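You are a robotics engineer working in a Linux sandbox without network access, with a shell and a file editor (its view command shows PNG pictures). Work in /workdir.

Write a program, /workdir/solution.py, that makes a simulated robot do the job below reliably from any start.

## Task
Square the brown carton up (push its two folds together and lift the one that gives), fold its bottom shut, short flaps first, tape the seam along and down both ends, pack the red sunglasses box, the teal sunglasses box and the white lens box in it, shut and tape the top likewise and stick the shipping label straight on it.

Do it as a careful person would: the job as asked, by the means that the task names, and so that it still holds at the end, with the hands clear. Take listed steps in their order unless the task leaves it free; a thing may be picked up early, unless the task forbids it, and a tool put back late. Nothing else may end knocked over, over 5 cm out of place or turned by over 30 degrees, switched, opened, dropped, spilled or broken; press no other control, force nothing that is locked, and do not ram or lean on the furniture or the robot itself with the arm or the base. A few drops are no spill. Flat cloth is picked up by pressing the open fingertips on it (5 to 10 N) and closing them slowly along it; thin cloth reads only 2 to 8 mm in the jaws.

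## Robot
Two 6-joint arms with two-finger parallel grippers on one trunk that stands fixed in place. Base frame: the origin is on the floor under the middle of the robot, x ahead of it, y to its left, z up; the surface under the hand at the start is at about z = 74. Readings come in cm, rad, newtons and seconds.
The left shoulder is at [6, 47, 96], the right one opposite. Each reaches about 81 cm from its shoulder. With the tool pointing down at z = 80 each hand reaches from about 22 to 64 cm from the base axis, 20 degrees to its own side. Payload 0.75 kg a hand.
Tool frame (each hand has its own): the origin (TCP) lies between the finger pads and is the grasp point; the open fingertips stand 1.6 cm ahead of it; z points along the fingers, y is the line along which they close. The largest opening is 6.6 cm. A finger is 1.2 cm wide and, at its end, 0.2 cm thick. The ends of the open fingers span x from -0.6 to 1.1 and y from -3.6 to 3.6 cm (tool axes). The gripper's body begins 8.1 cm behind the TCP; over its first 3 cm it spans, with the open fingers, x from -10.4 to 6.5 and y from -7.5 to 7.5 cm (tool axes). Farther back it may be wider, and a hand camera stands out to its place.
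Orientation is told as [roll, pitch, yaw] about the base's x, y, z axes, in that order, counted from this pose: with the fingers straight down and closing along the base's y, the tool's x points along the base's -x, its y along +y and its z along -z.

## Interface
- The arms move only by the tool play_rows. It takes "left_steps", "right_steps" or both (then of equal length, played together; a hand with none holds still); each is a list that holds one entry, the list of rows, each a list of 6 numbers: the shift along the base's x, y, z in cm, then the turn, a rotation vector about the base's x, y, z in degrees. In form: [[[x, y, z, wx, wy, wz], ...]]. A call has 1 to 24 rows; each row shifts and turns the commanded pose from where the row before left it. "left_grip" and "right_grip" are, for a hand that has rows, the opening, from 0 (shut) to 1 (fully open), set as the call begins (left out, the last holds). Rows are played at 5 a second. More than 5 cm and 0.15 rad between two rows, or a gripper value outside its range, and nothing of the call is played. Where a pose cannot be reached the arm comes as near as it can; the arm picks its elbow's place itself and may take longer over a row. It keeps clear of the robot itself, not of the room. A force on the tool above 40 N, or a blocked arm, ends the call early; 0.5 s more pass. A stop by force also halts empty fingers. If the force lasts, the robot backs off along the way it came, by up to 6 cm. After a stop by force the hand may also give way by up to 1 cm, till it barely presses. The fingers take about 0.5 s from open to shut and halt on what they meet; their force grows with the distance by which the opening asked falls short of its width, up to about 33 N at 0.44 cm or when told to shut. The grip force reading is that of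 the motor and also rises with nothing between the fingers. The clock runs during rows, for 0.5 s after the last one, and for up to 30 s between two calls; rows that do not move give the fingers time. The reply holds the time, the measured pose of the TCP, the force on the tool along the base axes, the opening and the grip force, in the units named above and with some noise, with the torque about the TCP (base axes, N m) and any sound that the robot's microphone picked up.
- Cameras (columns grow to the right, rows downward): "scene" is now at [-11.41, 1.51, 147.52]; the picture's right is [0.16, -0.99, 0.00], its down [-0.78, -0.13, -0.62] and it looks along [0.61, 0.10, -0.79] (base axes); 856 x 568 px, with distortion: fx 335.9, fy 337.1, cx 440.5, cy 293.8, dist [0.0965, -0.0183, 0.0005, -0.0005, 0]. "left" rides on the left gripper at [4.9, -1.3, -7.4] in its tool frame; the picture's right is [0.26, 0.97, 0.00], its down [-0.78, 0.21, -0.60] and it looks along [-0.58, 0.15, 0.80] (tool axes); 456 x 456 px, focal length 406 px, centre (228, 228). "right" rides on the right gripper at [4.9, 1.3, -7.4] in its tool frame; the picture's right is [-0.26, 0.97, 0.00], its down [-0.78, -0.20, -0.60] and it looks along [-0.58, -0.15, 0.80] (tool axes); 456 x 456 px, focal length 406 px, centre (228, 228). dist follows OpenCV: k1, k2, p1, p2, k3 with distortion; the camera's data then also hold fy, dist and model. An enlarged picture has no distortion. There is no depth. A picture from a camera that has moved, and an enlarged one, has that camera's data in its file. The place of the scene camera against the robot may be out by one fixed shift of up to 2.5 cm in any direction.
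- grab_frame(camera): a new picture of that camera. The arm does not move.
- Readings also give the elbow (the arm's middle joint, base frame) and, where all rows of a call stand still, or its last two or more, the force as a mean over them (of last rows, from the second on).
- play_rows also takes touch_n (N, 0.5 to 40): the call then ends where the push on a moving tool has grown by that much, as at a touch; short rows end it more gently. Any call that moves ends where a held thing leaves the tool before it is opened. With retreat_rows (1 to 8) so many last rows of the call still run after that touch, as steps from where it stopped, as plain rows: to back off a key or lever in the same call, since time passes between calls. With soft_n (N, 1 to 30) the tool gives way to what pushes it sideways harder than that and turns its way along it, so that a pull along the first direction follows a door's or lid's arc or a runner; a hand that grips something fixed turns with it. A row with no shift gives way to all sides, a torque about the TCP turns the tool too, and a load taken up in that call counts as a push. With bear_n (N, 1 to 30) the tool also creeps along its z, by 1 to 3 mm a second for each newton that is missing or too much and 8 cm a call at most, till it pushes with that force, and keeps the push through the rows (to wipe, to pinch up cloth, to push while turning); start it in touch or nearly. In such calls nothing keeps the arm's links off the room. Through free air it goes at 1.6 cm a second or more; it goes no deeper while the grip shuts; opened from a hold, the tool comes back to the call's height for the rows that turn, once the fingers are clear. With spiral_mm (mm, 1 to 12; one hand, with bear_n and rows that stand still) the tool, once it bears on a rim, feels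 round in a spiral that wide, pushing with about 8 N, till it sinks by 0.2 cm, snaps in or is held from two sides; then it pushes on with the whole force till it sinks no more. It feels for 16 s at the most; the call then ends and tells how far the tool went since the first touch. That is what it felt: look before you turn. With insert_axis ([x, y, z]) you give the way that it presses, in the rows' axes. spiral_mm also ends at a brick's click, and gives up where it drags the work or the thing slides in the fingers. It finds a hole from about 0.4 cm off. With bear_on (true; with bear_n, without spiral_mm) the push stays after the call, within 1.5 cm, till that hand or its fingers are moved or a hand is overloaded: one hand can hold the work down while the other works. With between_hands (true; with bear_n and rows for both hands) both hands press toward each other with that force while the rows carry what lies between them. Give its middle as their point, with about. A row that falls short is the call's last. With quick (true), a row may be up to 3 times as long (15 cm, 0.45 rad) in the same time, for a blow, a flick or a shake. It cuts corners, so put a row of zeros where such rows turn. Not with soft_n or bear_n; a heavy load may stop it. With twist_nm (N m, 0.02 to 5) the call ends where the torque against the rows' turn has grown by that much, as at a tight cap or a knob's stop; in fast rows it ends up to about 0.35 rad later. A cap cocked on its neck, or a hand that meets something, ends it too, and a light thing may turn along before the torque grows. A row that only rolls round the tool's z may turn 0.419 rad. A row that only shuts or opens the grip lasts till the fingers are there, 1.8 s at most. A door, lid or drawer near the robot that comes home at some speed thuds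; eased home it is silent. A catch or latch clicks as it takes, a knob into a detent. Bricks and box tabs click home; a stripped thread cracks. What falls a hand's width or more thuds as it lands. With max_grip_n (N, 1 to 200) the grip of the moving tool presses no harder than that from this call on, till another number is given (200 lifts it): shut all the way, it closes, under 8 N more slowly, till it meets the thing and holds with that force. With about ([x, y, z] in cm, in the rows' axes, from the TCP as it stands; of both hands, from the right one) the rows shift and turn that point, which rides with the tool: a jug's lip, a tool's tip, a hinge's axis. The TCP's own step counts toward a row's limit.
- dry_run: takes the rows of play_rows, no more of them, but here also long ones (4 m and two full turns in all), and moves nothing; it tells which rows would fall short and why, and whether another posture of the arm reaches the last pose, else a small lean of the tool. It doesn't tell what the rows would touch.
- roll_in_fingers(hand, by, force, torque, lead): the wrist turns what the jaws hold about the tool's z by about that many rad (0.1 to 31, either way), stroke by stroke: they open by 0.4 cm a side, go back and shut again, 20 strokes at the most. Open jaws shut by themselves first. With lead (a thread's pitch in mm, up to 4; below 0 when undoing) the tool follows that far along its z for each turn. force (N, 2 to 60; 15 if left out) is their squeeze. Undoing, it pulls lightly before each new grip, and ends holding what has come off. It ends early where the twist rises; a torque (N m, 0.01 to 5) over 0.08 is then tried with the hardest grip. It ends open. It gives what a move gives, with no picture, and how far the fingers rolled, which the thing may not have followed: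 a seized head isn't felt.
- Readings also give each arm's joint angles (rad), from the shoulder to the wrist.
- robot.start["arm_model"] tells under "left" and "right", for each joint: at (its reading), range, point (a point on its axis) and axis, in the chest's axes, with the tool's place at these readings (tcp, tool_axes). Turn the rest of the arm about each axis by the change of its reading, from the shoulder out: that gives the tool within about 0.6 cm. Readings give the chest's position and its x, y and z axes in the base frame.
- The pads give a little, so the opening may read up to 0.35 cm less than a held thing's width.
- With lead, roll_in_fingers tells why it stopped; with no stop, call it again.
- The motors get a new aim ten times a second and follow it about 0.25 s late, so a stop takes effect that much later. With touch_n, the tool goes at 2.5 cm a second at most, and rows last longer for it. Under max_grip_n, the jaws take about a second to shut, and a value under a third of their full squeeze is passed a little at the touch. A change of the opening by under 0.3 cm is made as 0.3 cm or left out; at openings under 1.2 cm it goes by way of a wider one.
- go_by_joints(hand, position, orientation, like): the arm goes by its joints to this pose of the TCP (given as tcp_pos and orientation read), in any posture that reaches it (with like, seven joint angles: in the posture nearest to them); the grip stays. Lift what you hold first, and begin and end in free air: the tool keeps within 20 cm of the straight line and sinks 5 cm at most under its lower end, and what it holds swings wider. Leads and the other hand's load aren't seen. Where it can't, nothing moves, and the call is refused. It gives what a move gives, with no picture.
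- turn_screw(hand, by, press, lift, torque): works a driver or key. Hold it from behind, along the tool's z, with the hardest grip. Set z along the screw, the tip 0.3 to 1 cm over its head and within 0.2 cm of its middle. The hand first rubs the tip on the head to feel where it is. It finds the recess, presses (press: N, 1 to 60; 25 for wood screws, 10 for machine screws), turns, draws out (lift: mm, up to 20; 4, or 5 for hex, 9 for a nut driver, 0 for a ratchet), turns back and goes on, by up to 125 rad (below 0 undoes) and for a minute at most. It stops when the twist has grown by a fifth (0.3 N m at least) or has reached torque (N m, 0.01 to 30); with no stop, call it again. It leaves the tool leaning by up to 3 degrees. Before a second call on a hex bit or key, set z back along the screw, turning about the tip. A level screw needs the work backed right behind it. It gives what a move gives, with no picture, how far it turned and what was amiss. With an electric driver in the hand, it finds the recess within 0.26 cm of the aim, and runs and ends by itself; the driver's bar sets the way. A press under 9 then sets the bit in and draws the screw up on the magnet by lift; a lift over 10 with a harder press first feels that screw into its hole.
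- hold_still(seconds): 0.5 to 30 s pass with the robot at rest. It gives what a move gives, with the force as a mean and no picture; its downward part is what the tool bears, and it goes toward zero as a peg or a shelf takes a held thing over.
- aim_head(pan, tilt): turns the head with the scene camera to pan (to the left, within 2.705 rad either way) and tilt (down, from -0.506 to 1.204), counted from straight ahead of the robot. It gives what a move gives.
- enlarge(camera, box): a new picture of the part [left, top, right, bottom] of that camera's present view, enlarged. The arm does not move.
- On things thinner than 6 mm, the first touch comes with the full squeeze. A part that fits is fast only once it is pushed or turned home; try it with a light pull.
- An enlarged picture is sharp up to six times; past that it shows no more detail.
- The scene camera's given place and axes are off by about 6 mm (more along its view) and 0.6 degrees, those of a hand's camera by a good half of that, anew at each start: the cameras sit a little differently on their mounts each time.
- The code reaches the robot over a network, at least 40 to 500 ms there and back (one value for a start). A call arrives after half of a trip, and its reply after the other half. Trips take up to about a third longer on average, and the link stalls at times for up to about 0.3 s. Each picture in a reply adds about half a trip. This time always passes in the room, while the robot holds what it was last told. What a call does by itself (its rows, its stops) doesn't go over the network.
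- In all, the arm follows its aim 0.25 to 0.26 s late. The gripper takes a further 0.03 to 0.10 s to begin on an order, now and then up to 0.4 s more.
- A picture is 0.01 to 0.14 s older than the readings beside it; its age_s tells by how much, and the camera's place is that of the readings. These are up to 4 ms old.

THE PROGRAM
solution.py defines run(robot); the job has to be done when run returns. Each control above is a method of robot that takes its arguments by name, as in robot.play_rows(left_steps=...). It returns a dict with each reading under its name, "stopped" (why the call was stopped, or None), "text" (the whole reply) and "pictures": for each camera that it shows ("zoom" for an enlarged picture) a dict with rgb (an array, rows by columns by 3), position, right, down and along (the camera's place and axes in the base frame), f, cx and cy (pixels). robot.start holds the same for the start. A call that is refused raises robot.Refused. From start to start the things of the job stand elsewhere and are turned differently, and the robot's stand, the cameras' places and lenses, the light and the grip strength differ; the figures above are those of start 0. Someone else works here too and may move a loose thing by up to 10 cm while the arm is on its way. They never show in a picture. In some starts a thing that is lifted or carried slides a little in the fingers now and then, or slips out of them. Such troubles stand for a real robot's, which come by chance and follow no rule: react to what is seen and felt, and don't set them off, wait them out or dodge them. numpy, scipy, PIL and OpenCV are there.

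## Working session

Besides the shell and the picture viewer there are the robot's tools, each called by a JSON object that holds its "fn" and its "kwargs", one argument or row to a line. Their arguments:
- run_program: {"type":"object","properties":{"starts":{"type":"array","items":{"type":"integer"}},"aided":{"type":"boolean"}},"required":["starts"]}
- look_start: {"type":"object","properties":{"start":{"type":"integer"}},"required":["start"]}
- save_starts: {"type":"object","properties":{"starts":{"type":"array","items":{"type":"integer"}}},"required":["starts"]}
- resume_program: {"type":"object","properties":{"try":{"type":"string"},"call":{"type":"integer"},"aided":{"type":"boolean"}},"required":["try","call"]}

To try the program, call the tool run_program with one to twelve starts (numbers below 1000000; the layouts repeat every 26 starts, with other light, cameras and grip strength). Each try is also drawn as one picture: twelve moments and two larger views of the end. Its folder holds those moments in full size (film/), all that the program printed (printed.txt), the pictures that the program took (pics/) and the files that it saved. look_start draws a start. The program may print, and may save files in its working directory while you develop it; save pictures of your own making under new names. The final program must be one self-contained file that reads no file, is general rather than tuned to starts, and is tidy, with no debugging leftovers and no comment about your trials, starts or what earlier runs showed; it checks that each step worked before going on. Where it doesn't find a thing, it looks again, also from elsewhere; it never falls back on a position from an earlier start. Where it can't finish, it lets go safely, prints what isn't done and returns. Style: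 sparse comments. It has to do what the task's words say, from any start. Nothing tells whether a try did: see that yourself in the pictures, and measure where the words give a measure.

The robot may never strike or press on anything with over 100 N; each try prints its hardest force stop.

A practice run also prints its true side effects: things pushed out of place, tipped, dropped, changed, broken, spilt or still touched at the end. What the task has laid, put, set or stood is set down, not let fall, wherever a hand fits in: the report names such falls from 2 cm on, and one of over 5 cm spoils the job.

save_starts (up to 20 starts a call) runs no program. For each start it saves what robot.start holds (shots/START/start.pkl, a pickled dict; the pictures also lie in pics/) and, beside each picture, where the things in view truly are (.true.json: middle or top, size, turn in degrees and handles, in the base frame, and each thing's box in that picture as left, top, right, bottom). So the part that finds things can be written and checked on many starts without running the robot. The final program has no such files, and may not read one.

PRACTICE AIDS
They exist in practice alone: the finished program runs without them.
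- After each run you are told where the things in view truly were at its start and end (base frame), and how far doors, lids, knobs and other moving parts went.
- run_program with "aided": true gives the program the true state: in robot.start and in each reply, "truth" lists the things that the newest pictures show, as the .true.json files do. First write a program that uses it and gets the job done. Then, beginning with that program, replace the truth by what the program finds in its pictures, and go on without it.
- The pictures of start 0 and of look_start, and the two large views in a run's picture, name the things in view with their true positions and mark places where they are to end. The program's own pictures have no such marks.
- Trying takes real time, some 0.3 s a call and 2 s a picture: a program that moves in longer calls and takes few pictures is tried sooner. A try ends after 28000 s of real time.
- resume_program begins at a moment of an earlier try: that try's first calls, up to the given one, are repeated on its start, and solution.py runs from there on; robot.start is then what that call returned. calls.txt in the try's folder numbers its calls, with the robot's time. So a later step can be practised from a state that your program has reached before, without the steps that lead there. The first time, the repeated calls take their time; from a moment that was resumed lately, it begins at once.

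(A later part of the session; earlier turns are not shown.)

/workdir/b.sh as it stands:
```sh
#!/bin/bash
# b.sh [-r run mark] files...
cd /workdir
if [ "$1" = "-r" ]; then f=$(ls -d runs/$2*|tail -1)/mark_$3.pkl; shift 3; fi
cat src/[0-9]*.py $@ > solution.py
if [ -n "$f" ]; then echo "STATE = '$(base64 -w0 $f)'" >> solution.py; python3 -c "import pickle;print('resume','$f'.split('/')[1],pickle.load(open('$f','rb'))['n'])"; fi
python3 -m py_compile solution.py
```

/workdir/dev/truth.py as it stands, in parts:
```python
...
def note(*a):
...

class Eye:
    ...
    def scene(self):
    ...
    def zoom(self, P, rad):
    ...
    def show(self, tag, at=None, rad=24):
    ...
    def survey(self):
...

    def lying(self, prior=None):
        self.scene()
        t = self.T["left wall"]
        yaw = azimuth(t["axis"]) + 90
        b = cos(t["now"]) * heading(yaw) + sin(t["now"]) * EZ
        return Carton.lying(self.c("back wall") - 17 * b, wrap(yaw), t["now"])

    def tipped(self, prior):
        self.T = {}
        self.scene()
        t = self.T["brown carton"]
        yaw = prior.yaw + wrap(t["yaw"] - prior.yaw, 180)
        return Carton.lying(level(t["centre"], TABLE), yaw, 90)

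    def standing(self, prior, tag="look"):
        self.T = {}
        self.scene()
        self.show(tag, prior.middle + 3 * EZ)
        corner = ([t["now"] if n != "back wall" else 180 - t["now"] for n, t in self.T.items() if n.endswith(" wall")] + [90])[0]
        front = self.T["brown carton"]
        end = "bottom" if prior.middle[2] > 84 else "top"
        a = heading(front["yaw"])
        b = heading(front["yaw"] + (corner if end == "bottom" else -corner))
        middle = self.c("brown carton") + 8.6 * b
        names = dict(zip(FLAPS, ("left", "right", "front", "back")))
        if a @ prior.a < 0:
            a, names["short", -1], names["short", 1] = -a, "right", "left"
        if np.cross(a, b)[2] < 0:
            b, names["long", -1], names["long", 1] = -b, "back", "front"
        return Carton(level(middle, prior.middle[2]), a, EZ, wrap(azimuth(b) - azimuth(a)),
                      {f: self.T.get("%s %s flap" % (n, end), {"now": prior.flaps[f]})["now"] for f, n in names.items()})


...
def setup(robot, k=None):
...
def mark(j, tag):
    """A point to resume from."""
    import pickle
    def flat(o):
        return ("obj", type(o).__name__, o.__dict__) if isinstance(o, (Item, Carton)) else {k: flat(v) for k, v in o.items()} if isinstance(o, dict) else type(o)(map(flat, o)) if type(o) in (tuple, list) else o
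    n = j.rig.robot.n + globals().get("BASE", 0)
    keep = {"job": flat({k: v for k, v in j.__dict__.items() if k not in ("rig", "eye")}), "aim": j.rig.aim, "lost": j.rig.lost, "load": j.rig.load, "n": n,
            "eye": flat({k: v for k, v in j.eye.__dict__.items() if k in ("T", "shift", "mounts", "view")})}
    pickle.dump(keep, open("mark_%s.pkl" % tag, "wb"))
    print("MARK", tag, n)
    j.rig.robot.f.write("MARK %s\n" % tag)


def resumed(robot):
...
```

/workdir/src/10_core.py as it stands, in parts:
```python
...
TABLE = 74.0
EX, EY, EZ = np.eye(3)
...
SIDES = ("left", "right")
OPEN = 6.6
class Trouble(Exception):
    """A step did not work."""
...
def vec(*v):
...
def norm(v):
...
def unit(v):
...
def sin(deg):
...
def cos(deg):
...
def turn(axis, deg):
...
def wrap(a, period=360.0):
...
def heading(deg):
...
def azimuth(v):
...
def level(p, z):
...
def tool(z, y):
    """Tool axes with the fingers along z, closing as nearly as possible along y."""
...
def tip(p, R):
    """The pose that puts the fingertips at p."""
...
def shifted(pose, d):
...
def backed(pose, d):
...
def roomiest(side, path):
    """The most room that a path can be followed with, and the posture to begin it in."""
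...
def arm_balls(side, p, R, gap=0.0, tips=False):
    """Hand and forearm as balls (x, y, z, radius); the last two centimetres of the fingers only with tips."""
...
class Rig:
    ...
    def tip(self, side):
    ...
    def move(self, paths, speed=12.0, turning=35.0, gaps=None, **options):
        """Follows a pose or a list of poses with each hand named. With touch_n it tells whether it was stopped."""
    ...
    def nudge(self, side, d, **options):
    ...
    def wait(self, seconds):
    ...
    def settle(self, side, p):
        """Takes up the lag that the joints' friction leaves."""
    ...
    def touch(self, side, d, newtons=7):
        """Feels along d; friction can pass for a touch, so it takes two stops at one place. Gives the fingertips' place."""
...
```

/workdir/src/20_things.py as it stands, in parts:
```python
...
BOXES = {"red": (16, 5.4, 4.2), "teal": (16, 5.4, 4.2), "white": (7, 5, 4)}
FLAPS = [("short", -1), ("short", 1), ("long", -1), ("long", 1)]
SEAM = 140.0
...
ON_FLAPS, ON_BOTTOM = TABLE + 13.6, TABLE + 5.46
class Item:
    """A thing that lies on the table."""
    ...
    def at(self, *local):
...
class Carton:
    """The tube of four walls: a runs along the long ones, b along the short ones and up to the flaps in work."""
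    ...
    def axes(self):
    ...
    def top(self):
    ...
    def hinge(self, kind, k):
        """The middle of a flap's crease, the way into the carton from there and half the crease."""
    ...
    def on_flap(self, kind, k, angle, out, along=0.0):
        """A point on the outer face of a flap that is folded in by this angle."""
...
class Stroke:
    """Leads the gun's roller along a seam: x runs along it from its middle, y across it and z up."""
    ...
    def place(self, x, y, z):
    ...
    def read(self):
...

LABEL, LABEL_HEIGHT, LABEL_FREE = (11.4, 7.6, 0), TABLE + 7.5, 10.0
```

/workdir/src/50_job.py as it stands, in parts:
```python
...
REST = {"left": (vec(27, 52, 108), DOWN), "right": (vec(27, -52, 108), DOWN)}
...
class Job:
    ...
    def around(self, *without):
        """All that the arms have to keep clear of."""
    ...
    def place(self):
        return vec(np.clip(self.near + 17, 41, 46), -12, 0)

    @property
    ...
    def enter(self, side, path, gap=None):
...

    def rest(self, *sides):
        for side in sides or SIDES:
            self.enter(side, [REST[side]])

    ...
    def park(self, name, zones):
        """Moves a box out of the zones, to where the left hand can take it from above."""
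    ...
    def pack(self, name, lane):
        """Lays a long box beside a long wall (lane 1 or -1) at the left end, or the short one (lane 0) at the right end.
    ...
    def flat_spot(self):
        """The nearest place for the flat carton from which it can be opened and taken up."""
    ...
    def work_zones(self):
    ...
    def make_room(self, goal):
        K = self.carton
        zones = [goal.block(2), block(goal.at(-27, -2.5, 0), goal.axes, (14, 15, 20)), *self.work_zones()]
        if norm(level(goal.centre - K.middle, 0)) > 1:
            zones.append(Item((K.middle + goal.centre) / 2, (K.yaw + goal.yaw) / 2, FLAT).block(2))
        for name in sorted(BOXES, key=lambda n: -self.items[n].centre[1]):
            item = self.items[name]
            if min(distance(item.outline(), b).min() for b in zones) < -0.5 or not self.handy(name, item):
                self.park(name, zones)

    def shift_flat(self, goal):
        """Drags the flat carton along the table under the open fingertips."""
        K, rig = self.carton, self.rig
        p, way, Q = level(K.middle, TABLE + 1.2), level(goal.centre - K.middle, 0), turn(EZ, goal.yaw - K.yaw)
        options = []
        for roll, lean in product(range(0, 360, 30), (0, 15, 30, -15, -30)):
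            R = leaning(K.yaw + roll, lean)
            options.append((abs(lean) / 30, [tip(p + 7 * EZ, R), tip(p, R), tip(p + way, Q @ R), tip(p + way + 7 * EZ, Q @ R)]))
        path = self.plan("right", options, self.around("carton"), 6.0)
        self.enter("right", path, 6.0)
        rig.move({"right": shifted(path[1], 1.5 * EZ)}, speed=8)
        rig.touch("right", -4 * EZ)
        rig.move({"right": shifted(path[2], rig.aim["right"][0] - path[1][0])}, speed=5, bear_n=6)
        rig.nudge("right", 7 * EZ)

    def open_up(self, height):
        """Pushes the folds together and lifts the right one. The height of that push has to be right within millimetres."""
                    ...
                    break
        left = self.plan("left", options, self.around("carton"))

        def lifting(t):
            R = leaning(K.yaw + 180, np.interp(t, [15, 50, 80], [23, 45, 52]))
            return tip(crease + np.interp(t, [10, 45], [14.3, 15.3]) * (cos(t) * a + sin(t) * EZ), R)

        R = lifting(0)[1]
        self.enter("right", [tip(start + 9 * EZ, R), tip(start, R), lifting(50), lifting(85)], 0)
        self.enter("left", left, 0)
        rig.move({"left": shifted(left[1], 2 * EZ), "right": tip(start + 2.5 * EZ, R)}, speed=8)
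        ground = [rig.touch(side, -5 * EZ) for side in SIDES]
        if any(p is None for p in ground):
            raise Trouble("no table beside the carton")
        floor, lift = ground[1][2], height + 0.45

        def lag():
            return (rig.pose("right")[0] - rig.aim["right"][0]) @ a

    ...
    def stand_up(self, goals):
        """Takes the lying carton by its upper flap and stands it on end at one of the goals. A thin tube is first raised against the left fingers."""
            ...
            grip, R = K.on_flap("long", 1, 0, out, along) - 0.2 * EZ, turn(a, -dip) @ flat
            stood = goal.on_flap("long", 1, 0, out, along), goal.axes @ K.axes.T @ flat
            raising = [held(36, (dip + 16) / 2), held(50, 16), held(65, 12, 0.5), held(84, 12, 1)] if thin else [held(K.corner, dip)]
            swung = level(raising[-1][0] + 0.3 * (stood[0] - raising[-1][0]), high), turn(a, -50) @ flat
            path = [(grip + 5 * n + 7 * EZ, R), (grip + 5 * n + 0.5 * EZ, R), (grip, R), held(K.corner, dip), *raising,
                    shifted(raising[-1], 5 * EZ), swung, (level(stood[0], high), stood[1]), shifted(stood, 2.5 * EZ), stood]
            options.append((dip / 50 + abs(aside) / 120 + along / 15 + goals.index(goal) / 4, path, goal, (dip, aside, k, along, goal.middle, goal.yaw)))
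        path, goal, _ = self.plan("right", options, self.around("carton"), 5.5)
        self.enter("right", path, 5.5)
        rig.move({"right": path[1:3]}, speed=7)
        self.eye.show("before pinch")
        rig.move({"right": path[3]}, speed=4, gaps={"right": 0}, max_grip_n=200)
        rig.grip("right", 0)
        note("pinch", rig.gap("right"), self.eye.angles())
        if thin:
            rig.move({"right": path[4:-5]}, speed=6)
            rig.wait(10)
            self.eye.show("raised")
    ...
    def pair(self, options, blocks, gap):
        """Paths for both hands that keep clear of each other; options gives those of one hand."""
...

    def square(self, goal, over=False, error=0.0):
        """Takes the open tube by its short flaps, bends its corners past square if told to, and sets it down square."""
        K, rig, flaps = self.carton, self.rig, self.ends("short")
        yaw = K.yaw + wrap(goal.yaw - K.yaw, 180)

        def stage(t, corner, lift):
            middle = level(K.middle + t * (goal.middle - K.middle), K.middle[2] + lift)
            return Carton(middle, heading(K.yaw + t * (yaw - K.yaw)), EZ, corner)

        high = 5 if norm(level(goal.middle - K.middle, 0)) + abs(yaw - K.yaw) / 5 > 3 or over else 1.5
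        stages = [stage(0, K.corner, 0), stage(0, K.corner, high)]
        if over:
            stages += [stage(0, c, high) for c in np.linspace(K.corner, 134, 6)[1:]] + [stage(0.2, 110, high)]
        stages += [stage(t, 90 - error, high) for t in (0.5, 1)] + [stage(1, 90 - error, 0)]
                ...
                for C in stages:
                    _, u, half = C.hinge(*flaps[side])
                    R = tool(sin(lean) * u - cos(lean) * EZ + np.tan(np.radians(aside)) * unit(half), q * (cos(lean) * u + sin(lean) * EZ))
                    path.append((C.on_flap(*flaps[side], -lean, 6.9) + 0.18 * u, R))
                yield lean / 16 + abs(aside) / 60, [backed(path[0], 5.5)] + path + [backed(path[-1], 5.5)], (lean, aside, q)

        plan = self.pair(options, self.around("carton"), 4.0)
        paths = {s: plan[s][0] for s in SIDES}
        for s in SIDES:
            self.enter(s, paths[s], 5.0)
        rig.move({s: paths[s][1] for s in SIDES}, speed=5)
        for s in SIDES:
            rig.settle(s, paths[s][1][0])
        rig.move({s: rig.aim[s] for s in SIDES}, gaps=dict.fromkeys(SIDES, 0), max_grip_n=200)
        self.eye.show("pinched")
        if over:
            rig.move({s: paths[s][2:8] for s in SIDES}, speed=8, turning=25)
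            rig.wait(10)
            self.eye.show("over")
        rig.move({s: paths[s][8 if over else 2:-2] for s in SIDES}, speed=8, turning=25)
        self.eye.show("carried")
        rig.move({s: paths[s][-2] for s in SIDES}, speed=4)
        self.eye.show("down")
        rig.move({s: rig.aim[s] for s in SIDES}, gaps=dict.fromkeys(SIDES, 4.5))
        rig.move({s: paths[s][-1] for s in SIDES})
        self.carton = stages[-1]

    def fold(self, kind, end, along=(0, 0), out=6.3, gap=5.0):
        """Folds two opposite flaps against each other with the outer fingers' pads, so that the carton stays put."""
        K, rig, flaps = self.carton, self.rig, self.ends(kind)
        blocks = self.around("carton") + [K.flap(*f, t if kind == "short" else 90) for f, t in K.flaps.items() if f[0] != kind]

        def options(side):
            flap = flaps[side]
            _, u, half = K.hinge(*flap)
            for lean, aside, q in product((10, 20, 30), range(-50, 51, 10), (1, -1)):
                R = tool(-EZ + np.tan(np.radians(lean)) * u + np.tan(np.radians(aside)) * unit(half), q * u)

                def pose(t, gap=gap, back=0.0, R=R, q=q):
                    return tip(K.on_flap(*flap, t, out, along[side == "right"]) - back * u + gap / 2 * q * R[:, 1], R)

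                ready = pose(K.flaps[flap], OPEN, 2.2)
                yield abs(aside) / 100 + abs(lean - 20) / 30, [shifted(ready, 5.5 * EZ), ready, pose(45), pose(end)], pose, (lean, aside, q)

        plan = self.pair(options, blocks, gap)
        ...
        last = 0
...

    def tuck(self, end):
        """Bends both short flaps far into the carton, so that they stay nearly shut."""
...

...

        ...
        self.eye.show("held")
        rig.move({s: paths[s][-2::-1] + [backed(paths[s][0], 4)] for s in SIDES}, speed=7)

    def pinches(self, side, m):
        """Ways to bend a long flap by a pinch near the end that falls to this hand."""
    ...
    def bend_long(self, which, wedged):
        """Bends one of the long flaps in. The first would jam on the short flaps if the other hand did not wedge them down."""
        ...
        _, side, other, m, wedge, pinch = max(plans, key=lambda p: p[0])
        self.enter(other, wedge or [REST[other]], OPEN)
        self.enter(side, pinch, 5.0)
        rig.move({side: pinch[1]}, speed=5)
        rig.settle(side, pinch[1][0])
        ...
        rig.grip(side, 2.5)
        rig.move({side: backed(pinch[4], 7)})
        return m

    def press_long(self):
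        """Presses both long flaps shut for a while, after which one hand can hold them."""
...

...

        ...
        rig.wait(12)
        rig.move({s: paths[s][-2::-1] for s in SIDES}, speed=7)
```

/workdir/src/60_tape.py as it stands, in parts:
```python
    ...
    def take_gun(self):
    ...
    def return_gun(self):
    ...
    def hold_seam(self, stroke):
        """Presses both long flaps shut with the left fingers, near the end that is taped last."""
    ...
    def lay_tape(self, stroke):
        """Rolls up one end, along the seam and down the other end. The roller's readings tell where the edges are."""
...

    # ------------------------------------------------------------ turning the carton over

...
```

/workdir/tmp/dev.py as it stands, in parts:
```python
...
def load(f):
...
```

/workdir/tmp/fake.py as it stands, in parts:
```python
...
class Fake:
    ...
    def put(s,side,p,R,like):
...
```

View /workdir/tmp/m.png

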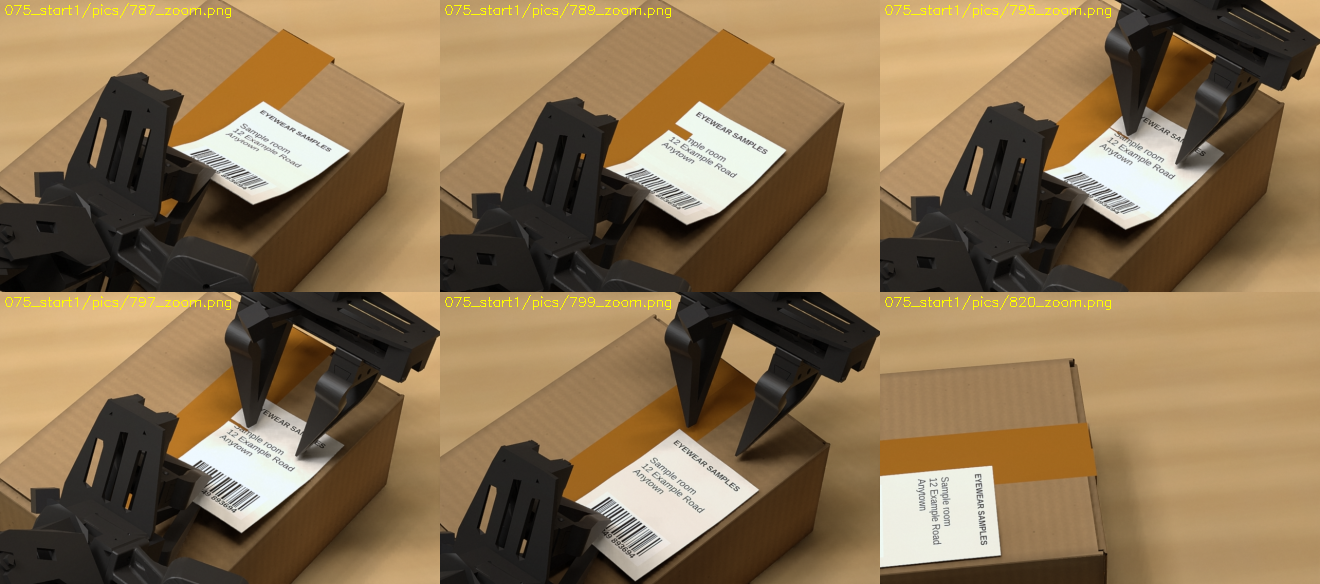

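```bash
cd /workdir
python3 - <<'E'
import re
s=open('src/50_job.py').read()

s=s.replace('''        return vec(np.clip(self.near + 17, 41, 46), -12, 0)
''','''        return vec(np.clip(self.near + 15.5, 41, 44), -13.5, 0)

    def station(self, height):
        """Where the carton stands to be shut and taped."""
        return Carton(level(self.place, height), heading(SEAM - (1 + 2 * (self.place[0] - 41)) * (height == ON_FLAPS)))
''')

# fold: short flaps only, with wait and retreat
a=s.index('    def fold(self, kind'); b=s.index('    def tuck(self')
s=s[:a]+'''    def fold(self):
        """Folds the short flaps against each other with the outer fingers' pads, so that the carton stays put."""
        K, rig, flaps, end, gap = self.carton, self.rig, self.ends("short"), 80, 5.0
        blocks = self.around("carton") + [K.flap(*f, t) for f, t in K.flaps.items() if f[0] == "long"]

        def options(side):
            flap = flaps[side]
            _, u, half = K.hinge(*flap)
            for lean, aside, q in product((10, 20, 30), range(-50, 51, 10), (1, -1)):
                R = tool(-EZ + np.tan(np.radians(lean)) * u + np.tan(np.radians(aside)) * unit(half), q * u)

                def pose(t, gap=gap, back=0.0, R=R, q=q):
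                    return tip(K.on_flap(*flap, t, 6.3) - back * u + gap / 2 * q * R[:, 1], R)

                ready = pose(K.flaps[flap], OPEN, 2.2)
                yield abs(aside) / 100 + abs(lean - 20) / 30, [shifted(ready, 5.5 * EZ), ready, pose(45), pose(end)], pose, (lean, aside, q)

        plan = self.pair(options, blocks, gap)
        pose, start = {s: plan[s][1] for s in SIDES}, {s: K.flaps[flaps[s]] for s in SIDES}
        self.approach({s: plan[s][0] for s in SIDES}, OPEN)
        rig.move({s: plan[s][0][1] for s in SIDES}, speed=6)
        rig.move({s: shifted(pose[s](start[s], back=0.3), 0.4 * EZ) for s in SIDES}, speed=3, gaps=dict.fromkeys(SIDES, gap))
        rig.move({s: [pose[s](t) for t in np.linspace(start[s], end, 10)[1:]] for s in SIDES}, speed=3)
        rig.wait(5)
        rig.move({s: [pose[s](60), pose[s](35, back=1), shifted(pose[s](10, back=1), 4 * EZ)] for s in SIDES}, speed=6)
        self.expect("short", 35)

'''+s[b:]
s=s.replace('''        for s in SIDES:
            self.enter(s, paths[s], 5.0)
''','''        self.approach(paths, 5.0)
''').replace('''        for s in SIDES:
            self.enter(s, paths[s], 0)
''','''        self.approach(paths, 0)
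''')
s=s.replace('''    def rest(self, *sides):''','''    def approach(self, paths, gap):
        """Brings the hands to the start of their paths, and makes sure that the carton is still where it was."""
        for side, path in paths.items():
            self.enter(side, path, gap)
        if self.eye.moved(self.carton):
            raise Trouble("the carton has been moved")

    def expect(self, kind, angle):
        self.carton.flaps.update({flap: max(t, angle) for flap, t in self.carton.flaps.items() if flap[0] == kind})

    def rest(self, *sides):''')
s=s.replace('''[backed(paths[s][0], 4)] for s in SIDES}, speed=7)
''','''[backed(paths[s][0], 4)] for s in SIDES}, speed=7)
        self.expect("short", 76)
''')
s=s.replace('''        rig.move({side: backed(pinch[4], 7)})
        return m
''','''        rig.move({side: backed(pinch[4], 7)})
        self.carton.flaps["long", m] = 39.0
        self.expect("short", 85)
''')
s=s.replace('''        rig.move({s: paths[s][-2::-1] for s in SIDES}, speed=7)
''','''        rig.move({s: paths[s][-2::-1] for s in SIDES}, speed=7)
        self.expect("long", 53)
''')
s=s.replace('''        self.enter(other, wedge or [REST[other]], OPEN)
        self.enter(side, pinch, 5.0)
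''','''        self.enter(other, wedge or [REST[other]], OPEN)
        self.approach({side: pinch}, 5.0)
''')
s=s.replace('''        self.enter("right", path, 5.5)
        rig.move({"right": path[1:3]}''','''        self.approach({"right": path}, 5.5)
        rig.move({"right": path[1:3]}''')
s=s.replace('''        self.enter("right", path, 6.0)
''','''        self.approach({"right": path}, 6.0)
''')
s=s.replace('''        self.enter("right", [tip(start + 9 * EZ, R), tip(start, R), lifting(50), lifting(85)], 0)
        self.enter("left", left, 0)
''','''        self.approach({"right": [tip(start + 9 * EZ, R), tip(start, R), lifting(50), lifting(85)], "left": left}, 0)
''')
open('src/50_job.py','w').write(s)

s=open('src/60_tape.py').read()
a=s.index('    # ------------------------------------------------------------ turning the carton over')
s=s[:a]+'''    # ------------------------------------------------------------ moving the shut carton

    def clasp(self, steps, swings):
        """Takes the carton by its ends, between two finger pads, and carries it through the steps.

        Each gives the point between the pads, the carton's turn about the upright and the part of the hands' roll."""
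        K, rig, ends = self.carton, self.rig, self.ends("short")
        axis = np.cross(EZ, K.b * np.sign(K.b[0]))

        def options(side):
            _, u, _ = K.hinge(*ends[side])
            for first, swing, q in product(range(-60, 16, 15), swings, (1, -1)):
                R = tool(sin(50) * u - cos(50) * EZ, q * (cos(50) * u + sin(50) * EZ))
                path = []
                for p, yaw, part in steps:
                    S = turn(EZ, yaw) @ turn(axis, first + part * swing) @ R
                    path.append(tip(p - 12.36 * turn(EZ, yaw) @ u + OPEN / 2 * q * S[:, 1], S))
                ready = shifted(path[0], -2.5 * u)
                cost = (swings[0] - swing) / 50 + abs(first + 0.4 * swings[0]) / 100
                yield cost, [shifted(ready, 5 * EZ), ready] + path + [shifted(path[-1], -3 * turn(EZ, yaw) @ u)], u, (first, swing, q)

        plan = self.pair(options, self.around("carton"), OPEN)
        paths, inward = ({s: plan[s][i] for s in SIDES} for i in (0, 1))
        self.approach(paths, OPEN)
        rig.move({s: paths[s][1] for s in SIDES}, speed=6)
        for s in SIDES:
            rig.settle(s, paths[s][1][0])
        spans = []
        while len(spans) < 3 or spans[-3] - spans[-1] > 0.5 or spans[-1] > 2.5:
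            if len(spans) > 10:
                raise Trouble("the carton isn't between the hands")
            rig.move({s: shifted(rig.aim[s], (0.5 if spans else 1.5) * inward[s]) for s in SIDES}, speed=3)
            spans.append(sum((paths[s][2][0] - rig.pose(s)[0]) @ inward[s] for s in SIDES))
        lag = {s: rig.aim[s][0] - paths[s][2][0] for s in SIDES}
        for i, (_, yaw, _) in enumerate(steps[1:] + steps[-1:]):
            rig.move({s: shifted(paths[s][3 + i], turn(EZ, yaw) @ lag[s]) for s in SIDES}, speed=4, turning=15)
            self.eye.show("clasp %d" % i, K.middle, 24)
        rig.move({s: shifted(rig.aim[s], 7 * EZ) for s in SIDES})

    def shift(self, goal):
        K = self.carton
        yaw = wrap(goal.yaw - K.yaw, 180)
        self.clasp([(K.middle + t * level(goal.middle - K.middle, 0) + z * EZ, t * yaw, 0) for t, z in ((0, 2), (0, 4), (0.5, 4), (1, 4), (1, 1.5))], (0,))
        self.carton = Carton(level(goal.middle, K.middle[2]), heading(K.yaw + yaw), flaps=K.flaps)

    def tip_over(self):
        """Lifts the carton by a top corner of each end and rolls it onto its side."""
        K = self.carton
        away = K.b * np.sign(K.b[0])
        axis, edge = np.cross(EZ, away), level(self.place - 9.6 * away, TABLE)
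        start = K.top - 6.3 * away - 2.3 * EZ
        over = [edge + turn(axis, t - 90) @ (16.8 * away + 15.2 * EZ) for t in (32, 45, 60, 76, 90)]
        steps = [(start, 0), (start + 4 * EZ, 0.25), (level((start + over[0]) / 2, over[0][2] + 1.5), 0.6), (over[0] + 1.5 * EZ, 1)] + [(p, 1) for p in over[1:]]
        self.clasp([(p, 0, part) for p, part in steps], (75, 60, 45, 30))
        self.carton = Carton.lying(edge + 13.6 * away, azimuth(away) - 90, 90)
'''
open('src/60_tape.py','w').write(s)
E
cat > src/70_label.py <<'E'

    # ------------------------------------------------------------ the label

    def label_place(self, k):
        """On one of the long top flaps, along the seam."""
        K = self.carton
        goal = Item(K.top, K.yaw + 180 * (cos(K.yaw - SEAM) > 0), LABEL)
        goal.centre = K.top + 4.0 * k * goal.axes[:, 1]
        return goal

    def pressing(self, goal, others=None):
        options = []
        for lean, aside, q in product((10, 20, 30, 40), range(-30, 31, 15), (1, -1)):
            R = tool(-cos(lean) * EZ - sin(lean) * goal.axes[:, 0] + sin(aside) * goal.axes[:, 1], q * goal.axes[:, 1])
            options.append((abs(lean - 20) / 60 + abs(aside) / 20, [tip(goal.at(x, 0, z), R) for x, z in ((4, 7), (2.5, 0), (-4.5, 0))]))
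        return self.plan("right", options, self.around("carton"), 4.0, others)

    def take_label(self, label, goal):
        """Pinches the label's free end and draws it off the feeder. Gives the hand's turn against the label."""
        rig, way = self.rig, label.axes[:, 0]
        grip = level(label.at(-4.6, 0, 0), LABEL_HEIGHT)
        options = []
        for aside, q, dip in product((0, -15, 15, -30, 30), (1, -1), (18, 25)):
            hold = tool(heading(aside), q * EZ)
            R = label.axes @ turn(EY, dip) @ hold
            path = [tip(grip - back * way + up * EZ, R) for back, up in ((5, 8), (4, 0), (0, 0), (4, 3), (8, 10))]
            path += [tip(goal.at(-4.4, 0, z), goal.axes @ turn(EY, 30) @ hold) for z in (14, 0)]
            options.append((abs(aside) / 30 + dip / 50, path, hold, (aside, q, dip)))
        path, hold, _ = self.plan("left", options, self.around("carton"), 3.0)
        self.enter("left", path, 3.5)
        rig.move({"left": path[1]}, speed=6)
        rig.settle("left", path[1][0])
        rig.nudge("left", 4 * way, speed=4)
        rig.grip("left", 0, max_grip_n=200)
        self.eye.show("pinched", grip, 9)
        rig.move({"left": path[3:5]}, speed=3)
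        return hold

    def lay_label(self, goal, hold):
        """Lets the label's far end down first, and holds that while the finger comes off the glue."""
        rig, way = self.rig, goal.axes[:, 0]

        def held(droop):
            return tip(goal.at(5.6 - 10 * cos(droop), 0, 10 * sin(droop)), goal.axes @ turn(EY, 30) @ hold)

        press = self.pressing(goal, [arm_balls("left", *held(8), 3.0)] * 2 + [arm_balls("left", *REST["left"])])
        self.approach({"left": [shifted(held(45), 6 * EZ), held(5)]}, None)
        rig.move({"left": shifted(held(45), 2.5 * EZ)}, speed=4)
        rig.settle("left", held(45)[0] + 2.5 * EZ)
        lag = level(rig.aim["left"][0] - held(45)[0], 0)
        rig.move({"left": [shifted(held(t), lag) for t in (45, 32, 20, 10)]}, speed=2.5)
        self.enter("right", press, 4.0)
        rig.move({"right": shifted(press[1], 2 * EZ)}, speed=5)
        rig.touch("right", -4 * EZ)
        rig.nudge("right", -1.6 * EZ, speed=3)
        self.eye.show("pressed", goal.centre, 10)
        rig.grip("left", 1.5)
        rig.nudge("left", -4.5 * way, speed=2)
        self.eye.show("left", goal.centre, 10)
        rig.nudge("left", -3 * way + 6 * EZ, speed=6)
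        rig.nudge("right", 7 * EZ, speed=6)

    def rub_label(self, label):
        rig, press = self.rig, self.pressing(label)
        self.approach({"right": press}, 4.0)
        rig.move({"right": tip(label.at(4.5, 0, 2), press[1][1])}, speed=6)
        rig.touch("right", -4 * EZ)
        depth = rig.tip("right")[2] - label.centre[2] - 1.5
        rig.move({"right": [tip(label.at(x, 0, depth + z), press[1][1]) for x in np.linspace(4.5, -4.5, 5) for z in (3.5, 0, 0, 3.5)]}, speed=4)
        rig.nudge("right", 5 * EZ)
E
cat > src/80_run.py <<'E'

    # ------------------------------------------------------------ the steps: each looks, does what is missing and tells when all is done

    def look(self):
        self.rest()
        self.carton = self.eye.carton(self.carton)
        return self.carton

    def off(self, goal):
        K = self.carton
        return norm(level(K.middle - goal.middle, 0)) + abs(wrap(K.yaw - goal.yaw, 180)) / 4

    def prepare(self):
        K = self.look()
        self.items.update(self.eye.things(self.items))
        goal = self.flat_spot()
        if self.make_room(goal):
            return False
        if norm(level(goal.centre - K.middle, 0)) < 1:
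            return True
        self.shift_flat(goal)

    def stand(self):
        K = self.look()
        if K.up[2] > 0.5:
            return True
        if K.corner < 14:
            self.open_up(0.33)
            self.carton = K = self.eye.carton(self.carton)
        if K.corner >= 14:
            self.stand_up([Carton(level(self.place + shift, ON_FLAPS), heading(yaw), corner=45) for yaw in (-50, -65, -80) for shift in (0 * EY, -5 * EY)])

    def shut(self):
        K = self.look()
        goal = self.station(K.middle[2])
        short, long = ([K.flaps[kind, k] for k in (-1, 1)] for kind in ("short", "long"))
        if max(short) < 20 and (abs(K.corner - 90) > 4 or self.off(goal) > 3):
            self.square(goal)
        elif max(short) >= 20 and self.off(goal) > 7:
            self.shift(goal)
        elif min(short) < 22:
            self.fold()
        elif min(short) < 66:
            self.tuck(134 if K.middle[2] == ON_FLAPS else 127)
        elif min(long) < 25:
            self.bend_long([k for k in (-1, 1) if K.flaps["long", k] < 25], max(long) < 25)
        elif min(long) < 45:
            self.press_long()
        else:
            return True

    def tape(self):
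        K = self.look()
        if self.eye.taped(K):
            if "gun" not in self.items:
                self.return_gun()
            return True
        stroke = Stroke(self.rig, K)
        if roomiest("right", stroke.path())[0] < 12 and self.off(self.station(K.middle[2])) > 2:
            return self.shift(self.station(K.middle[2]))
        self.take_gun()
        self.hold_seam(stroke)
        self.lay_tape(stroke)
        self.return_gun()

    def turn_over(self):
        K, P = self.look(), self.packing_place
        if K.middle[2] == ON_BOTTOM:
            return True
        if K.middle[2] == ON_FLAPS:
            return self.tip_over()
        W = self.station(ON_BOTTOM)
        self.stand_up([Carton(P.middle + t * (W.middle - P.middle), heading(P.yaw + t * wrap(W.yaw - P.yaw, 180))) for t in (0, 0.3, 0.6, 1)])

    def fill(self):
        self.look()
        self.items.update(self.eye.things(self.items))
        missing = [name for name in BOXES if not self.eye.packed(name, self.carton)]
        if not missing:
            return True
        if self.off(self.packing_place) > 3:
            return self.square(self.packing_place)
        try:
            self.pack(missing[0], LANES[missing[0]])
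        except NoWay:
            if missing[0] not in self.items:
                raise
            self.park(missing[0], self.work_zones())

    def stick(self):
        K = self.look()
        label = self.eye.label(K)
        if label.centre[2] > K.top[2] - 1:
            self.rub_label(label)
            return True
        goal = self.label_place(-1)
        self.lay_label(goal, self.take_label(label, goal))

    def let_go(self):
        """Puts down what the hands hold and takes them away."""
        rig = self.rig
        if "gun" not in self.items and rig.gap("right") > 1:
            rig.nudge("right", 8 * EZ, speed=5)
            self.return_gun()
        for side in SIDES:
            rig.grip(side, max(3.0, min(OPEN, rig.gap(side) + 2)))
            rig.load[side] = np.zeros((0, 4))
        self.rest()

    def persist(self, step, rounds):
        troubles = 0
        for _ in range(rounds):
            try:
                mark(self, step.__name__)
                if step():
                    return
            except Trouble as trouble:
                print("%s: %s" % (step.__name__, trouble))
                troubles += 1
                if troubles > TROUBLES:
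                    raise
                self.let_go()
        raise Trouble("it doesn't come right")

    def steps(self):
        return [("make room for the work", self.prepare, 12), ("square the carton up", self.stand, 6),
                ("fold the bottom shut", self.shut, 14), ("tape the bottom", self.tape, 6),
                ("turn the carton over", self.turn_over, 6), ("pack the boxes", self.fill, 14),
                ("fold the top shut", self.shut, 14), ("tape the top", self.tape, 6), ("stick the label on", self.stick, 6)]
E
python3 - <<'E'
s=open('/workdir/src/50_job.py').read()
s=s.replace('''                self.park(name, zones)

''','''                self.park(name, zones)
                return True

''')
s=s.replace("def square(self, goal, over=False, error=0.0):","def square(self, goal):").replace('''        K, rig, flaps = self.carton, self.rig, self.ends("short")
        yaw = K.yaw + wrap(goal.yaw - K.yaw, 180)
''','''        K, rig, flaps = self.carton, self.rig, self.ends("short")
        yaw, over, error = K.yaw + wrap(goal.yaw - K.yaw, 180), K.corner < 72, np.clip(K.corner - 90, -12, 12)
        error *= not over and abs(error) > 4
''').replace("bends its corners past square if told to,","bends its corners past square if it is still thin,")
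s=s.replace('''        self.carton = stages[-1]
''','''        self.carton = stage(1, 90, 0)
''')
open('/workdir/src/50_job.py','w').write(s)
s=open('/workdir/src/20_things.py').read()
s=s.replace('FLAPS = [','LANES = {"red": 1, "teal": -1, "white": 0}\nFLAPS = [',1).replace("LABEL, LABEL_HEIGHT, LABEL_FREE = (11.4, 7.6, 0), TABLE + 7.5, 10.0","LABEL, LABEL_HEIGHT = (11.4, 7.6, 0), TABLE + 7.5")
open('/workdir/src/20_things.py','w').write(s)

s=open('/workdir/dev/truth.py').read()
s=s.replace('''    def lying(self, prior=None):''','''    def moved(self, K):
        return False

    def things(self, items):
        for k in [k for k in self.T if k.endswith("box")]:
            del self.T[k]
        found = self.survey()
        return {k: v for k, v in found.items() if k not in BOXES or not self.packed(k, self.K)}

    def packed(self, name, K):
        t = [t for k, t in self.T.items() if k.startswith(name) and k.endswith("box")]
        note("packed?", name, t and (K.axes.T @ (t[0]["centre"] - K.middle), t[0]["tilt"], wrap(t[0]["yaw"] - K.yaw, 180)))
        return K.middle[2] == ON_BOTTOM and (not t or (np.abs(K.axes.T @ (t[0]["centre"] - K.middle))[:2] < (12, 8.5)).all())

    def taped(self, K):
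        return min(K.flaps.values()) > 84

    def label(self, K):
        self.scene()
        t = self.T["shipping label"]; note(t)
        label = Item(t["centre"], t["yaw"] + 90, LABEL)
        label.centre = vec(*t["centre"])
        return label

    def carton(self, prior):
        self.T = {k: t for k, t in self.T.items() if "wall" not in k and "flap" not in k}
        self.scene()
        t = self.T["brown carton"]
        if t["tilt"] > 60 and t["tilt"] < 120:
            z = ON_FLAPS if t["centre"][2] > 83 else ON_BOTTOM
            a = prior.a if prior.up[2] > 0.5 else heading(-50)
            self.K = self.standing(Carton(level(prior.middle, z), a, flaps=prior.flaps if abs(prior.middle[2] - z) < 0.1 else None))
        else:
            self.K = self.tipped(prior) if prior.corner > 80 else self.lying()
            self.show("lying", self.K.middle)
        K = self.K
        print("CARTON", K.middle, round(K.yaw), round(K.corner), np.round(list(K.flaps.values())))
        return K

    def lying(self, prior=None):''')
s=s.replace('''        self.T = {}
        self.scene()
        self.show(tag''','''        self.show(tag''').replace('''        self.T = {}
        self.scene()
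        t = self.T["brown carton"]
        yaw''','''        t = self.T["brown carton"]
        yaw''')
s=s.replace('''    import pickle
    def flat(o):''','''    import pickle
    if not isinstance(j.rig.robot, Logged):
        return
    def flat(o):''').replace('''open("mark_%s.pkl" % tag, "wb")''','''open("mark_%d.pkl" % n, "wb")''').replace('if k in ("T", "shift"','if k in ("T", "K", "shift"')
s+='''

TROUBLES = 1


def run(robot):
    j = resumed(robot) if "STATE" in globals() else setup(robot)
    for i, (what, step, rounds) in enumerate(j.steps()):
        if getattr(j, "stage", 0) <= i <= LAST:
            j.stage = i
            j.persist(step, rounds)
    j.rest(); j.eye.carton(j.carton)
LAST = 99
'''
open('/workdir/dev/truth.py','w').write(s)
E
echo 'LAST = 2' > dev/last2.py; ./b.sh dev/truth.py dev/last2.py; cat tmp/fake.py | head -60
```

```text
"""offline robot: perfect tracking, truth frozen; for checking plans"""
import numpy as np, pickle, json, glob
from scipy.spatial.transform import Rotation
class Fake:
    class Refused(Exception): pass
    def __init__(s, S, k):
        s.S=S; s.start=pickle.load(open(f'/workdir/shots/{k}/start.pkl','rb')); s.st=dict(s.start); s.n=0
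        T={}
        for f in glob.glob(f'/workdir/shots/{k}/pics/*.true.json'):
            d=json.load(open(f)); d=d if isinstance(d,list) else d.get('things',d)
            for t in d: T[t['name']]=t
        s.st['truth']=s.start['truth']=list(T.values()); s.st['text']=''; s.st['stopped']=None
        s.st['pictures']=dict(s.start['pictures'],zoom=None)
    def pose(s,side): return np.array(s.st[side+'_tcp_pos']), Rotation.from_euler('xyz',s.st[side+'_orientation']).as_matrix()@s.S.DOWN
    def q(s,side):
        q=np.degrees(np.delete(s.st[side+'_joint angles'],2)); return q*[-1,1,1,-1,1,-1] if side=='left' else q
    def put(s,side,p,R,like):
        S=s.S; both,spare=S.postures(side,p,R); q=min((like+S.wrap(c-like) for c in both),key=lambda c:np.abs(c-like)[3:].sum())
        if spare<0 or (q<S.LIMITS[:,0]-1).any() or (q>S.LIMITS[:,1]+1).any(): print('      !! limit',side,p.round(1),q.round(),round(spare,1))
        s.st[side+'_tcp_pos']=p; s.st[side+'_orientation']=Rotation.from_matrix(R@S.DOWN).as_euler('xyz')
        s.st[side+'_joint angles']=np.radians(np.insert(q*[-1,1,1,-1,1,-1] if side=='left' else q,2,0))
    def play_rows(s,**kw):
        s.st=dict(s.st,stopped=None); s.n+=1
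        for side in('left','right'):
            if side+'_grip' in kw: s.st[side+'_finger_gap']=6.6*kw[side+'_grip']
            for r in kw.get(side+'_steps',[[]])[0]:
                assert np.linalg.norm(r[:3])<=5 and np.linalg.norm(r[3:])<=8.59,r
                p,R=s.pose(side); p=p+r[:3]; R=s.S.spin(r[3:])@R
                if 'touch_n' in kw and (p+1.6*R[:,2])[2]<74: s.st['stopped']='touch'; break
                s.put(side,p,R,s.q(side))
        return s.st
    def go_by_joints(s,hand,position,orientation,like):
        s.st=dict(s.st,stopped=None); q=np.degrees(np.delete(like,2)); q=q*[-1,1,1,-1,1,-1] if hand=='left' else q
        print('      hop',hand,s.q(hand).round(),q.round())
        s.put(hand,np.array(position),Rotation.from_euler('xyz',orientation).as_matrix()@s.S.DOWN,q); return s.st
    def grab_frame(s,**k): return s.st
    enlarge=hold_still=aim_head=grab_frame
```

{"fn": "run_program", "kwargs": {
  "starts": [5],
  "aided": true
}}

```text
start 5: the program crashed; ended at 12 s after 9 calls; force stops 0; side effects: none; picture: runs/076_start5/film.png
truly, at the start (base frame, cm): brown carton middle [49.9, -6.0, 74.2], turned -90.0 degrees; red sunglasses box middle [38.6, 12.4, 76.1], turned -156.0 degrees; brown carton inside top [45.4, -6.0, 82.8], turned -90.0 degrees; teal sunglasses box middle [40.8, 28.2, 76.1], turned 39.0 degrees; white lens box middle [66.0, 11.1, 76.0], turned -141.0 degrees; shipping label middle [65.9, 24.0, 81.5], turned -90.0 degrees; brown carton left bottom flap middle [40.9, -2.5, 74.9], turned to 0.0 degrees (shut 90.0, open 0.0); brown carton front bottom flap middle [40.5, -6.0, 74.2], turned to 0.0 degrees (shut 90.0, open 0.0); brown carton left wall middle [49.9, -2.5, 74.9], turned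 to 2.0 degrees (shut 90.0, open 0.0); brown carton back bottom flap middle [40.5, -23.0, 75.2], turned to 0.0 degrees (shut 90.0, open 0.0); brown carton right bottom flap middle [40.9, -26.5, 74.5], turned to -0.0 degrees (shut 90.0, open 0.0); label feeder middle [68.5, 24.0, 77.7], turned -90.0 degrees; brown carton back wall middle [49.9, -23.0, 75.2], turned to 178.0 degrees (shut 90.0, open 0.0); brown carton left top flap middle [58.9, -2.5, 74.9], turned to 0.0 degrees (shut 90.0, open 0.0); brown carton front top flap middle [59.3, -6.0, 74.2], turned to 0.0 degrees (shut 90.0, open 0.0); brown carton back top flap middle [59.3, -23.0, 75.2], turned to 0.0 degrees (shut 90.0, open 0.0)
truly, at the end (base frame, cm): red sunglasses box middle [38.6, 12.4, 76.1], turned -156.0 degrees; brown carton inside top [45.4, -6.0, 82.8], turned -90.0 degrees; teal sunglasses box middle [40.8, 28.2, 76.1], turned 39.0 degrees; white lens box middle [66.0, 11.1, 76.0], turned -141.0 degrees; shipping label middle [65.9, 24.0, 81.5], turned -90.0 degrees; red tape gun middle [52.3, -47.1, 76.9], turned 10.0 degrees
truly, parts that move: brown carton left bottom flap turns from 90 (shut) to 0 (open) degrees: 0 at the start, 0 to 0 on the way, 0 at the end; brown carton front bottom flap turns from 90 (shut) to 0 (open) degrees: 0 at the start, 0 to 0 on the way, 0 at the end; brown carton left wall turns from 90 (shut) to 0 (open) degrees: 2 at the start, 2 to 2 on the way, 2 at the end; brown carton back bottom flap turns from 90 (shut) to 0 (open) degrees: 0 at the start, 0 to 0 on the way, 0 at the end; brown carton right bottom flap turns from 90 (shut) to 0 (open) degrees: -0 at the start, -0 to -0 on the way, -0 at the end; brown carton back wall turns from 90 (shut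) to 0 (open) degrees: 178 at the start, 178 to 178 on the way, 178 at the end; brown carton left top flap turns from 90 (shut) to 0 (open) degrees: 0 at the start, 0 to 0 on the way, 0 at the end; brown carton front top flap turns from 90 (shut) to 0 (open) degrees: 0 at the start, 0 to 0 on the way, 0 at the end
layout 5 ['red', 'teal', 'white', 'gun', 'feeder']
MARK prepare 5
Traceback (most recent call last):
  File "solution.py", line 1701, in run
    j.persist(step, rounds)
    ~~~~~~~~~^^^^^^^^^^^^^^
  File "solution.py", line 1455, in persist
    if step():
       ~~~~^^
  File "solution.py", line 1354, in prepare
    K = self.look()
  File "solution.py", line 1346, in look
    self.carton = self.eye.carton(self.carton)
                  ~~~~~~~~~~~~~~~^^^^^^^^^^^^^
  File "solution.py", line 1587, in carton
    self.K = self.tipped(prior) if prior.corner > 80 else self.lying()
                                                          ~~~~~~~~~~^^
  File "solution.py", line 1595, in lying
    t = self.T["left wall"]
        ~~~~~~^^^^^^^^^^^^^
KeyError: 'left wall'
```

```bash
cd /workdir && cat src/base.py | sed -n 1,60p; cat tmp/dev.py; ls runs/076_start5/pics runs/068_start1/pics | head -30; cat runs/076_start5/pics/*scene.json | tail -1 | cut -c1-700; cat runs/075_start1/pics/820_zoom.json; python3 -c "
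from PIL import Image; import glob
print([Image.open(f).size for f in glob.glob('runs/075_start1/pics/*zoom.png')])"
```

```text
import numpy as np
import cv2
from scipy.optimize import least_squares
from scipy.spatial.transform import Rotation as Rot

TABLE = 74.0
EX, EY, EZ = np.eye(3)
DOWN = np.diag([-1.0, 1.0, -1.0])
SHOULDER = {"left": np.array([6.0, 47.0, 96.0]), "right": np.array([6.0, -47.0, 96.0])}


def vec(*v):
    return np.array(v, float)


def unit(v):
    v = np.asarray(v, float)
    return v / (np.linalg.norm(v) + 1e-12)


def turn(axis, deg):
    return Rot.from_rotvec(unit(axis) * np.radians(deg)).as_matrix()


def rotvec(R):
    return np.degrees(Rot.from_matrix(R).as_rotvec())


def from_rotvec(w):
    return Rot.from_rotvec(np.radians(w)).as_matrix()


def wrap(a, period=360.0):
    return (a + period / 2) % period - period / 2


def heading(deg):
    return vec(np.cos(np.radians(deg)), np.sin(np.radians(deg)), 0)


def azimuth(v):
    return float(np.degrees(np.arctan2(v[1], v[0])))


def tool(z, y):
    """Tool axes with the fingers along z, closing as nearly as possible along y."""
    z = unit(z)
    y = unit(np.asarray(y, float) - z * np.dot(y, z))
    return np.column_stack([np.cross(y, z), y, z])


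def leaning(yaw, lean):
    """Fingers down, leaning by so many degrees toward the heading yaw; hand camera below."""
    return turn(EZ, yaw) @ turn(EY, -lean) @ DOWN


def joints(side, p, R):
    """Elbow-up joint angles of a pose and the reach that is left (cm)."""
    w = p - 20.0 * R[:, 2] - SHOULDER[side]
    az = np.arctan2(w[1], w[0])
import sys,json,glob,os; sys.path[:0]=['/workdir/src','/workdir/tmp']
from base import *
from mont import mont
np.set_printoptions(suppress=True,precision=2,linewidth=200)
def load(f):
    p={k:(np.array(v) if isinstance(v,list) else v) for k,v in json.load(open(f[:-4]+'.json')).items()}
    p['rgb']=cv2.imread(f)[...,::-1].copy(); return p
def ortho(p,o,a,b,sa,sb,step,lines=1):
    im=sample(p,grid(np.array(o,float),a,b,sa,sb,step))[...,::-1].copy()
    ov=im.copy()
    if lines:
        for s in np.arange(np.ceil(sa[0]),sa[1],lines):
            u=int(round((s-sa[0])/step)); cv2.line(ov,(u,0),(u,im.shape[0]),(255,255,0) if s%5==0 else (255,255,255),1)
            if s%5==0: cv2.putText(im,'%d'%s,(u+2,12),0,.45,(255,0,0),1);cv2.putText(ov,'%d'%s,(u+2,12),0,.45,(255,0,0),1)
        for s in np.arange(np.ceil(sb[0]),sb[1],lines):
            u=int(round((s-sb[0])/step)); cv2.line(ov,(0,u),(im.shape[1],u),(255,255,0) if s%5==0 else (255,255,255),1)
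            if s%5==0: cv2.putText(im,'%d'%s,(2,u-2),0,.45,(255,0,0),1);cv2.putText(ov,'%d'%s,(2,u-2),0,.45,(255,0,0),1)
    return cv2.addWeighted(im,.7,ov,.3,0)
def last(): return sorted(glob.glob('/workdir/runs/*'))[-1]
runs/068_start1/pics:
443_scene.json
443_scene.png
444_zoom.json
444_zoom.png
448_zoom.json
448_zoom.png
455_scene.json
455_scene.png
456_zoom.json
456_zoom.png
469_scene.json
469_scene.png
474_scene.json
474_scene.png
479_scene.json
479_scene.png
482_scene.json
482_scene.png
483_zoom.json
483_zoom.png
488_scene.json
488_scene.png
493_scene.json
493_scene.png
498_scene.json
498_scene.png
501_scene.json
501_scene.png
502_zoom.json
{"position": [-10.96, -0.71, 147.96], "right": [-0.0722, -0.9974, 0.0], "down": [-0.7568, 0.0548, -0.6513], "along": [0.6496, -0.047, -0.7588], "f": 422.2, "cx": 440.5, "cy": 293.8, "fy": 423.6, "dist": [0.0965, -0.0183, 0.0005, -0.0005, 0], "model": "radial", "age_s": 0.101}{"position": [-10.96, -0.71, 147.96], "right": [-0.0722, -0.9974, 0.0], "down": [-0.7568, 0.0548, -0.6513], "along": [0.6496, -0.047, -0.7588], "f": 422.2, "cx": 440.5, "cy": 293.8, "fy": 423.6, "dist": [0.0965, -0.0183, 0.0005, -0.0005, 0], "model": "radial", "age_s": 0.102}{"position": [-10.96, -0.71, 147.96], "right": [-0.0722, -0.9974, 0.0], "down": [-0.7568, 0.0548, -0.6513], "along": [0.6496, -0.047, -0.7588], "f":
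{"position": [-12.04, -1.41, 146.82], "right": [-0.1602, -0.9871, 0.0], "down": [-0.8219, 0.1334, -0.5537], "along": [0.5466, -0.0887, -0.8327], "f": 2295.9, "cx": 394.6, "cy": 544.8, "age_s": 0.039}[(856, 569), (856, 569), (856, 569), (856, 569), (856, 569), (856, 569), (856, 569), (856, 569), (856, 569)]
```

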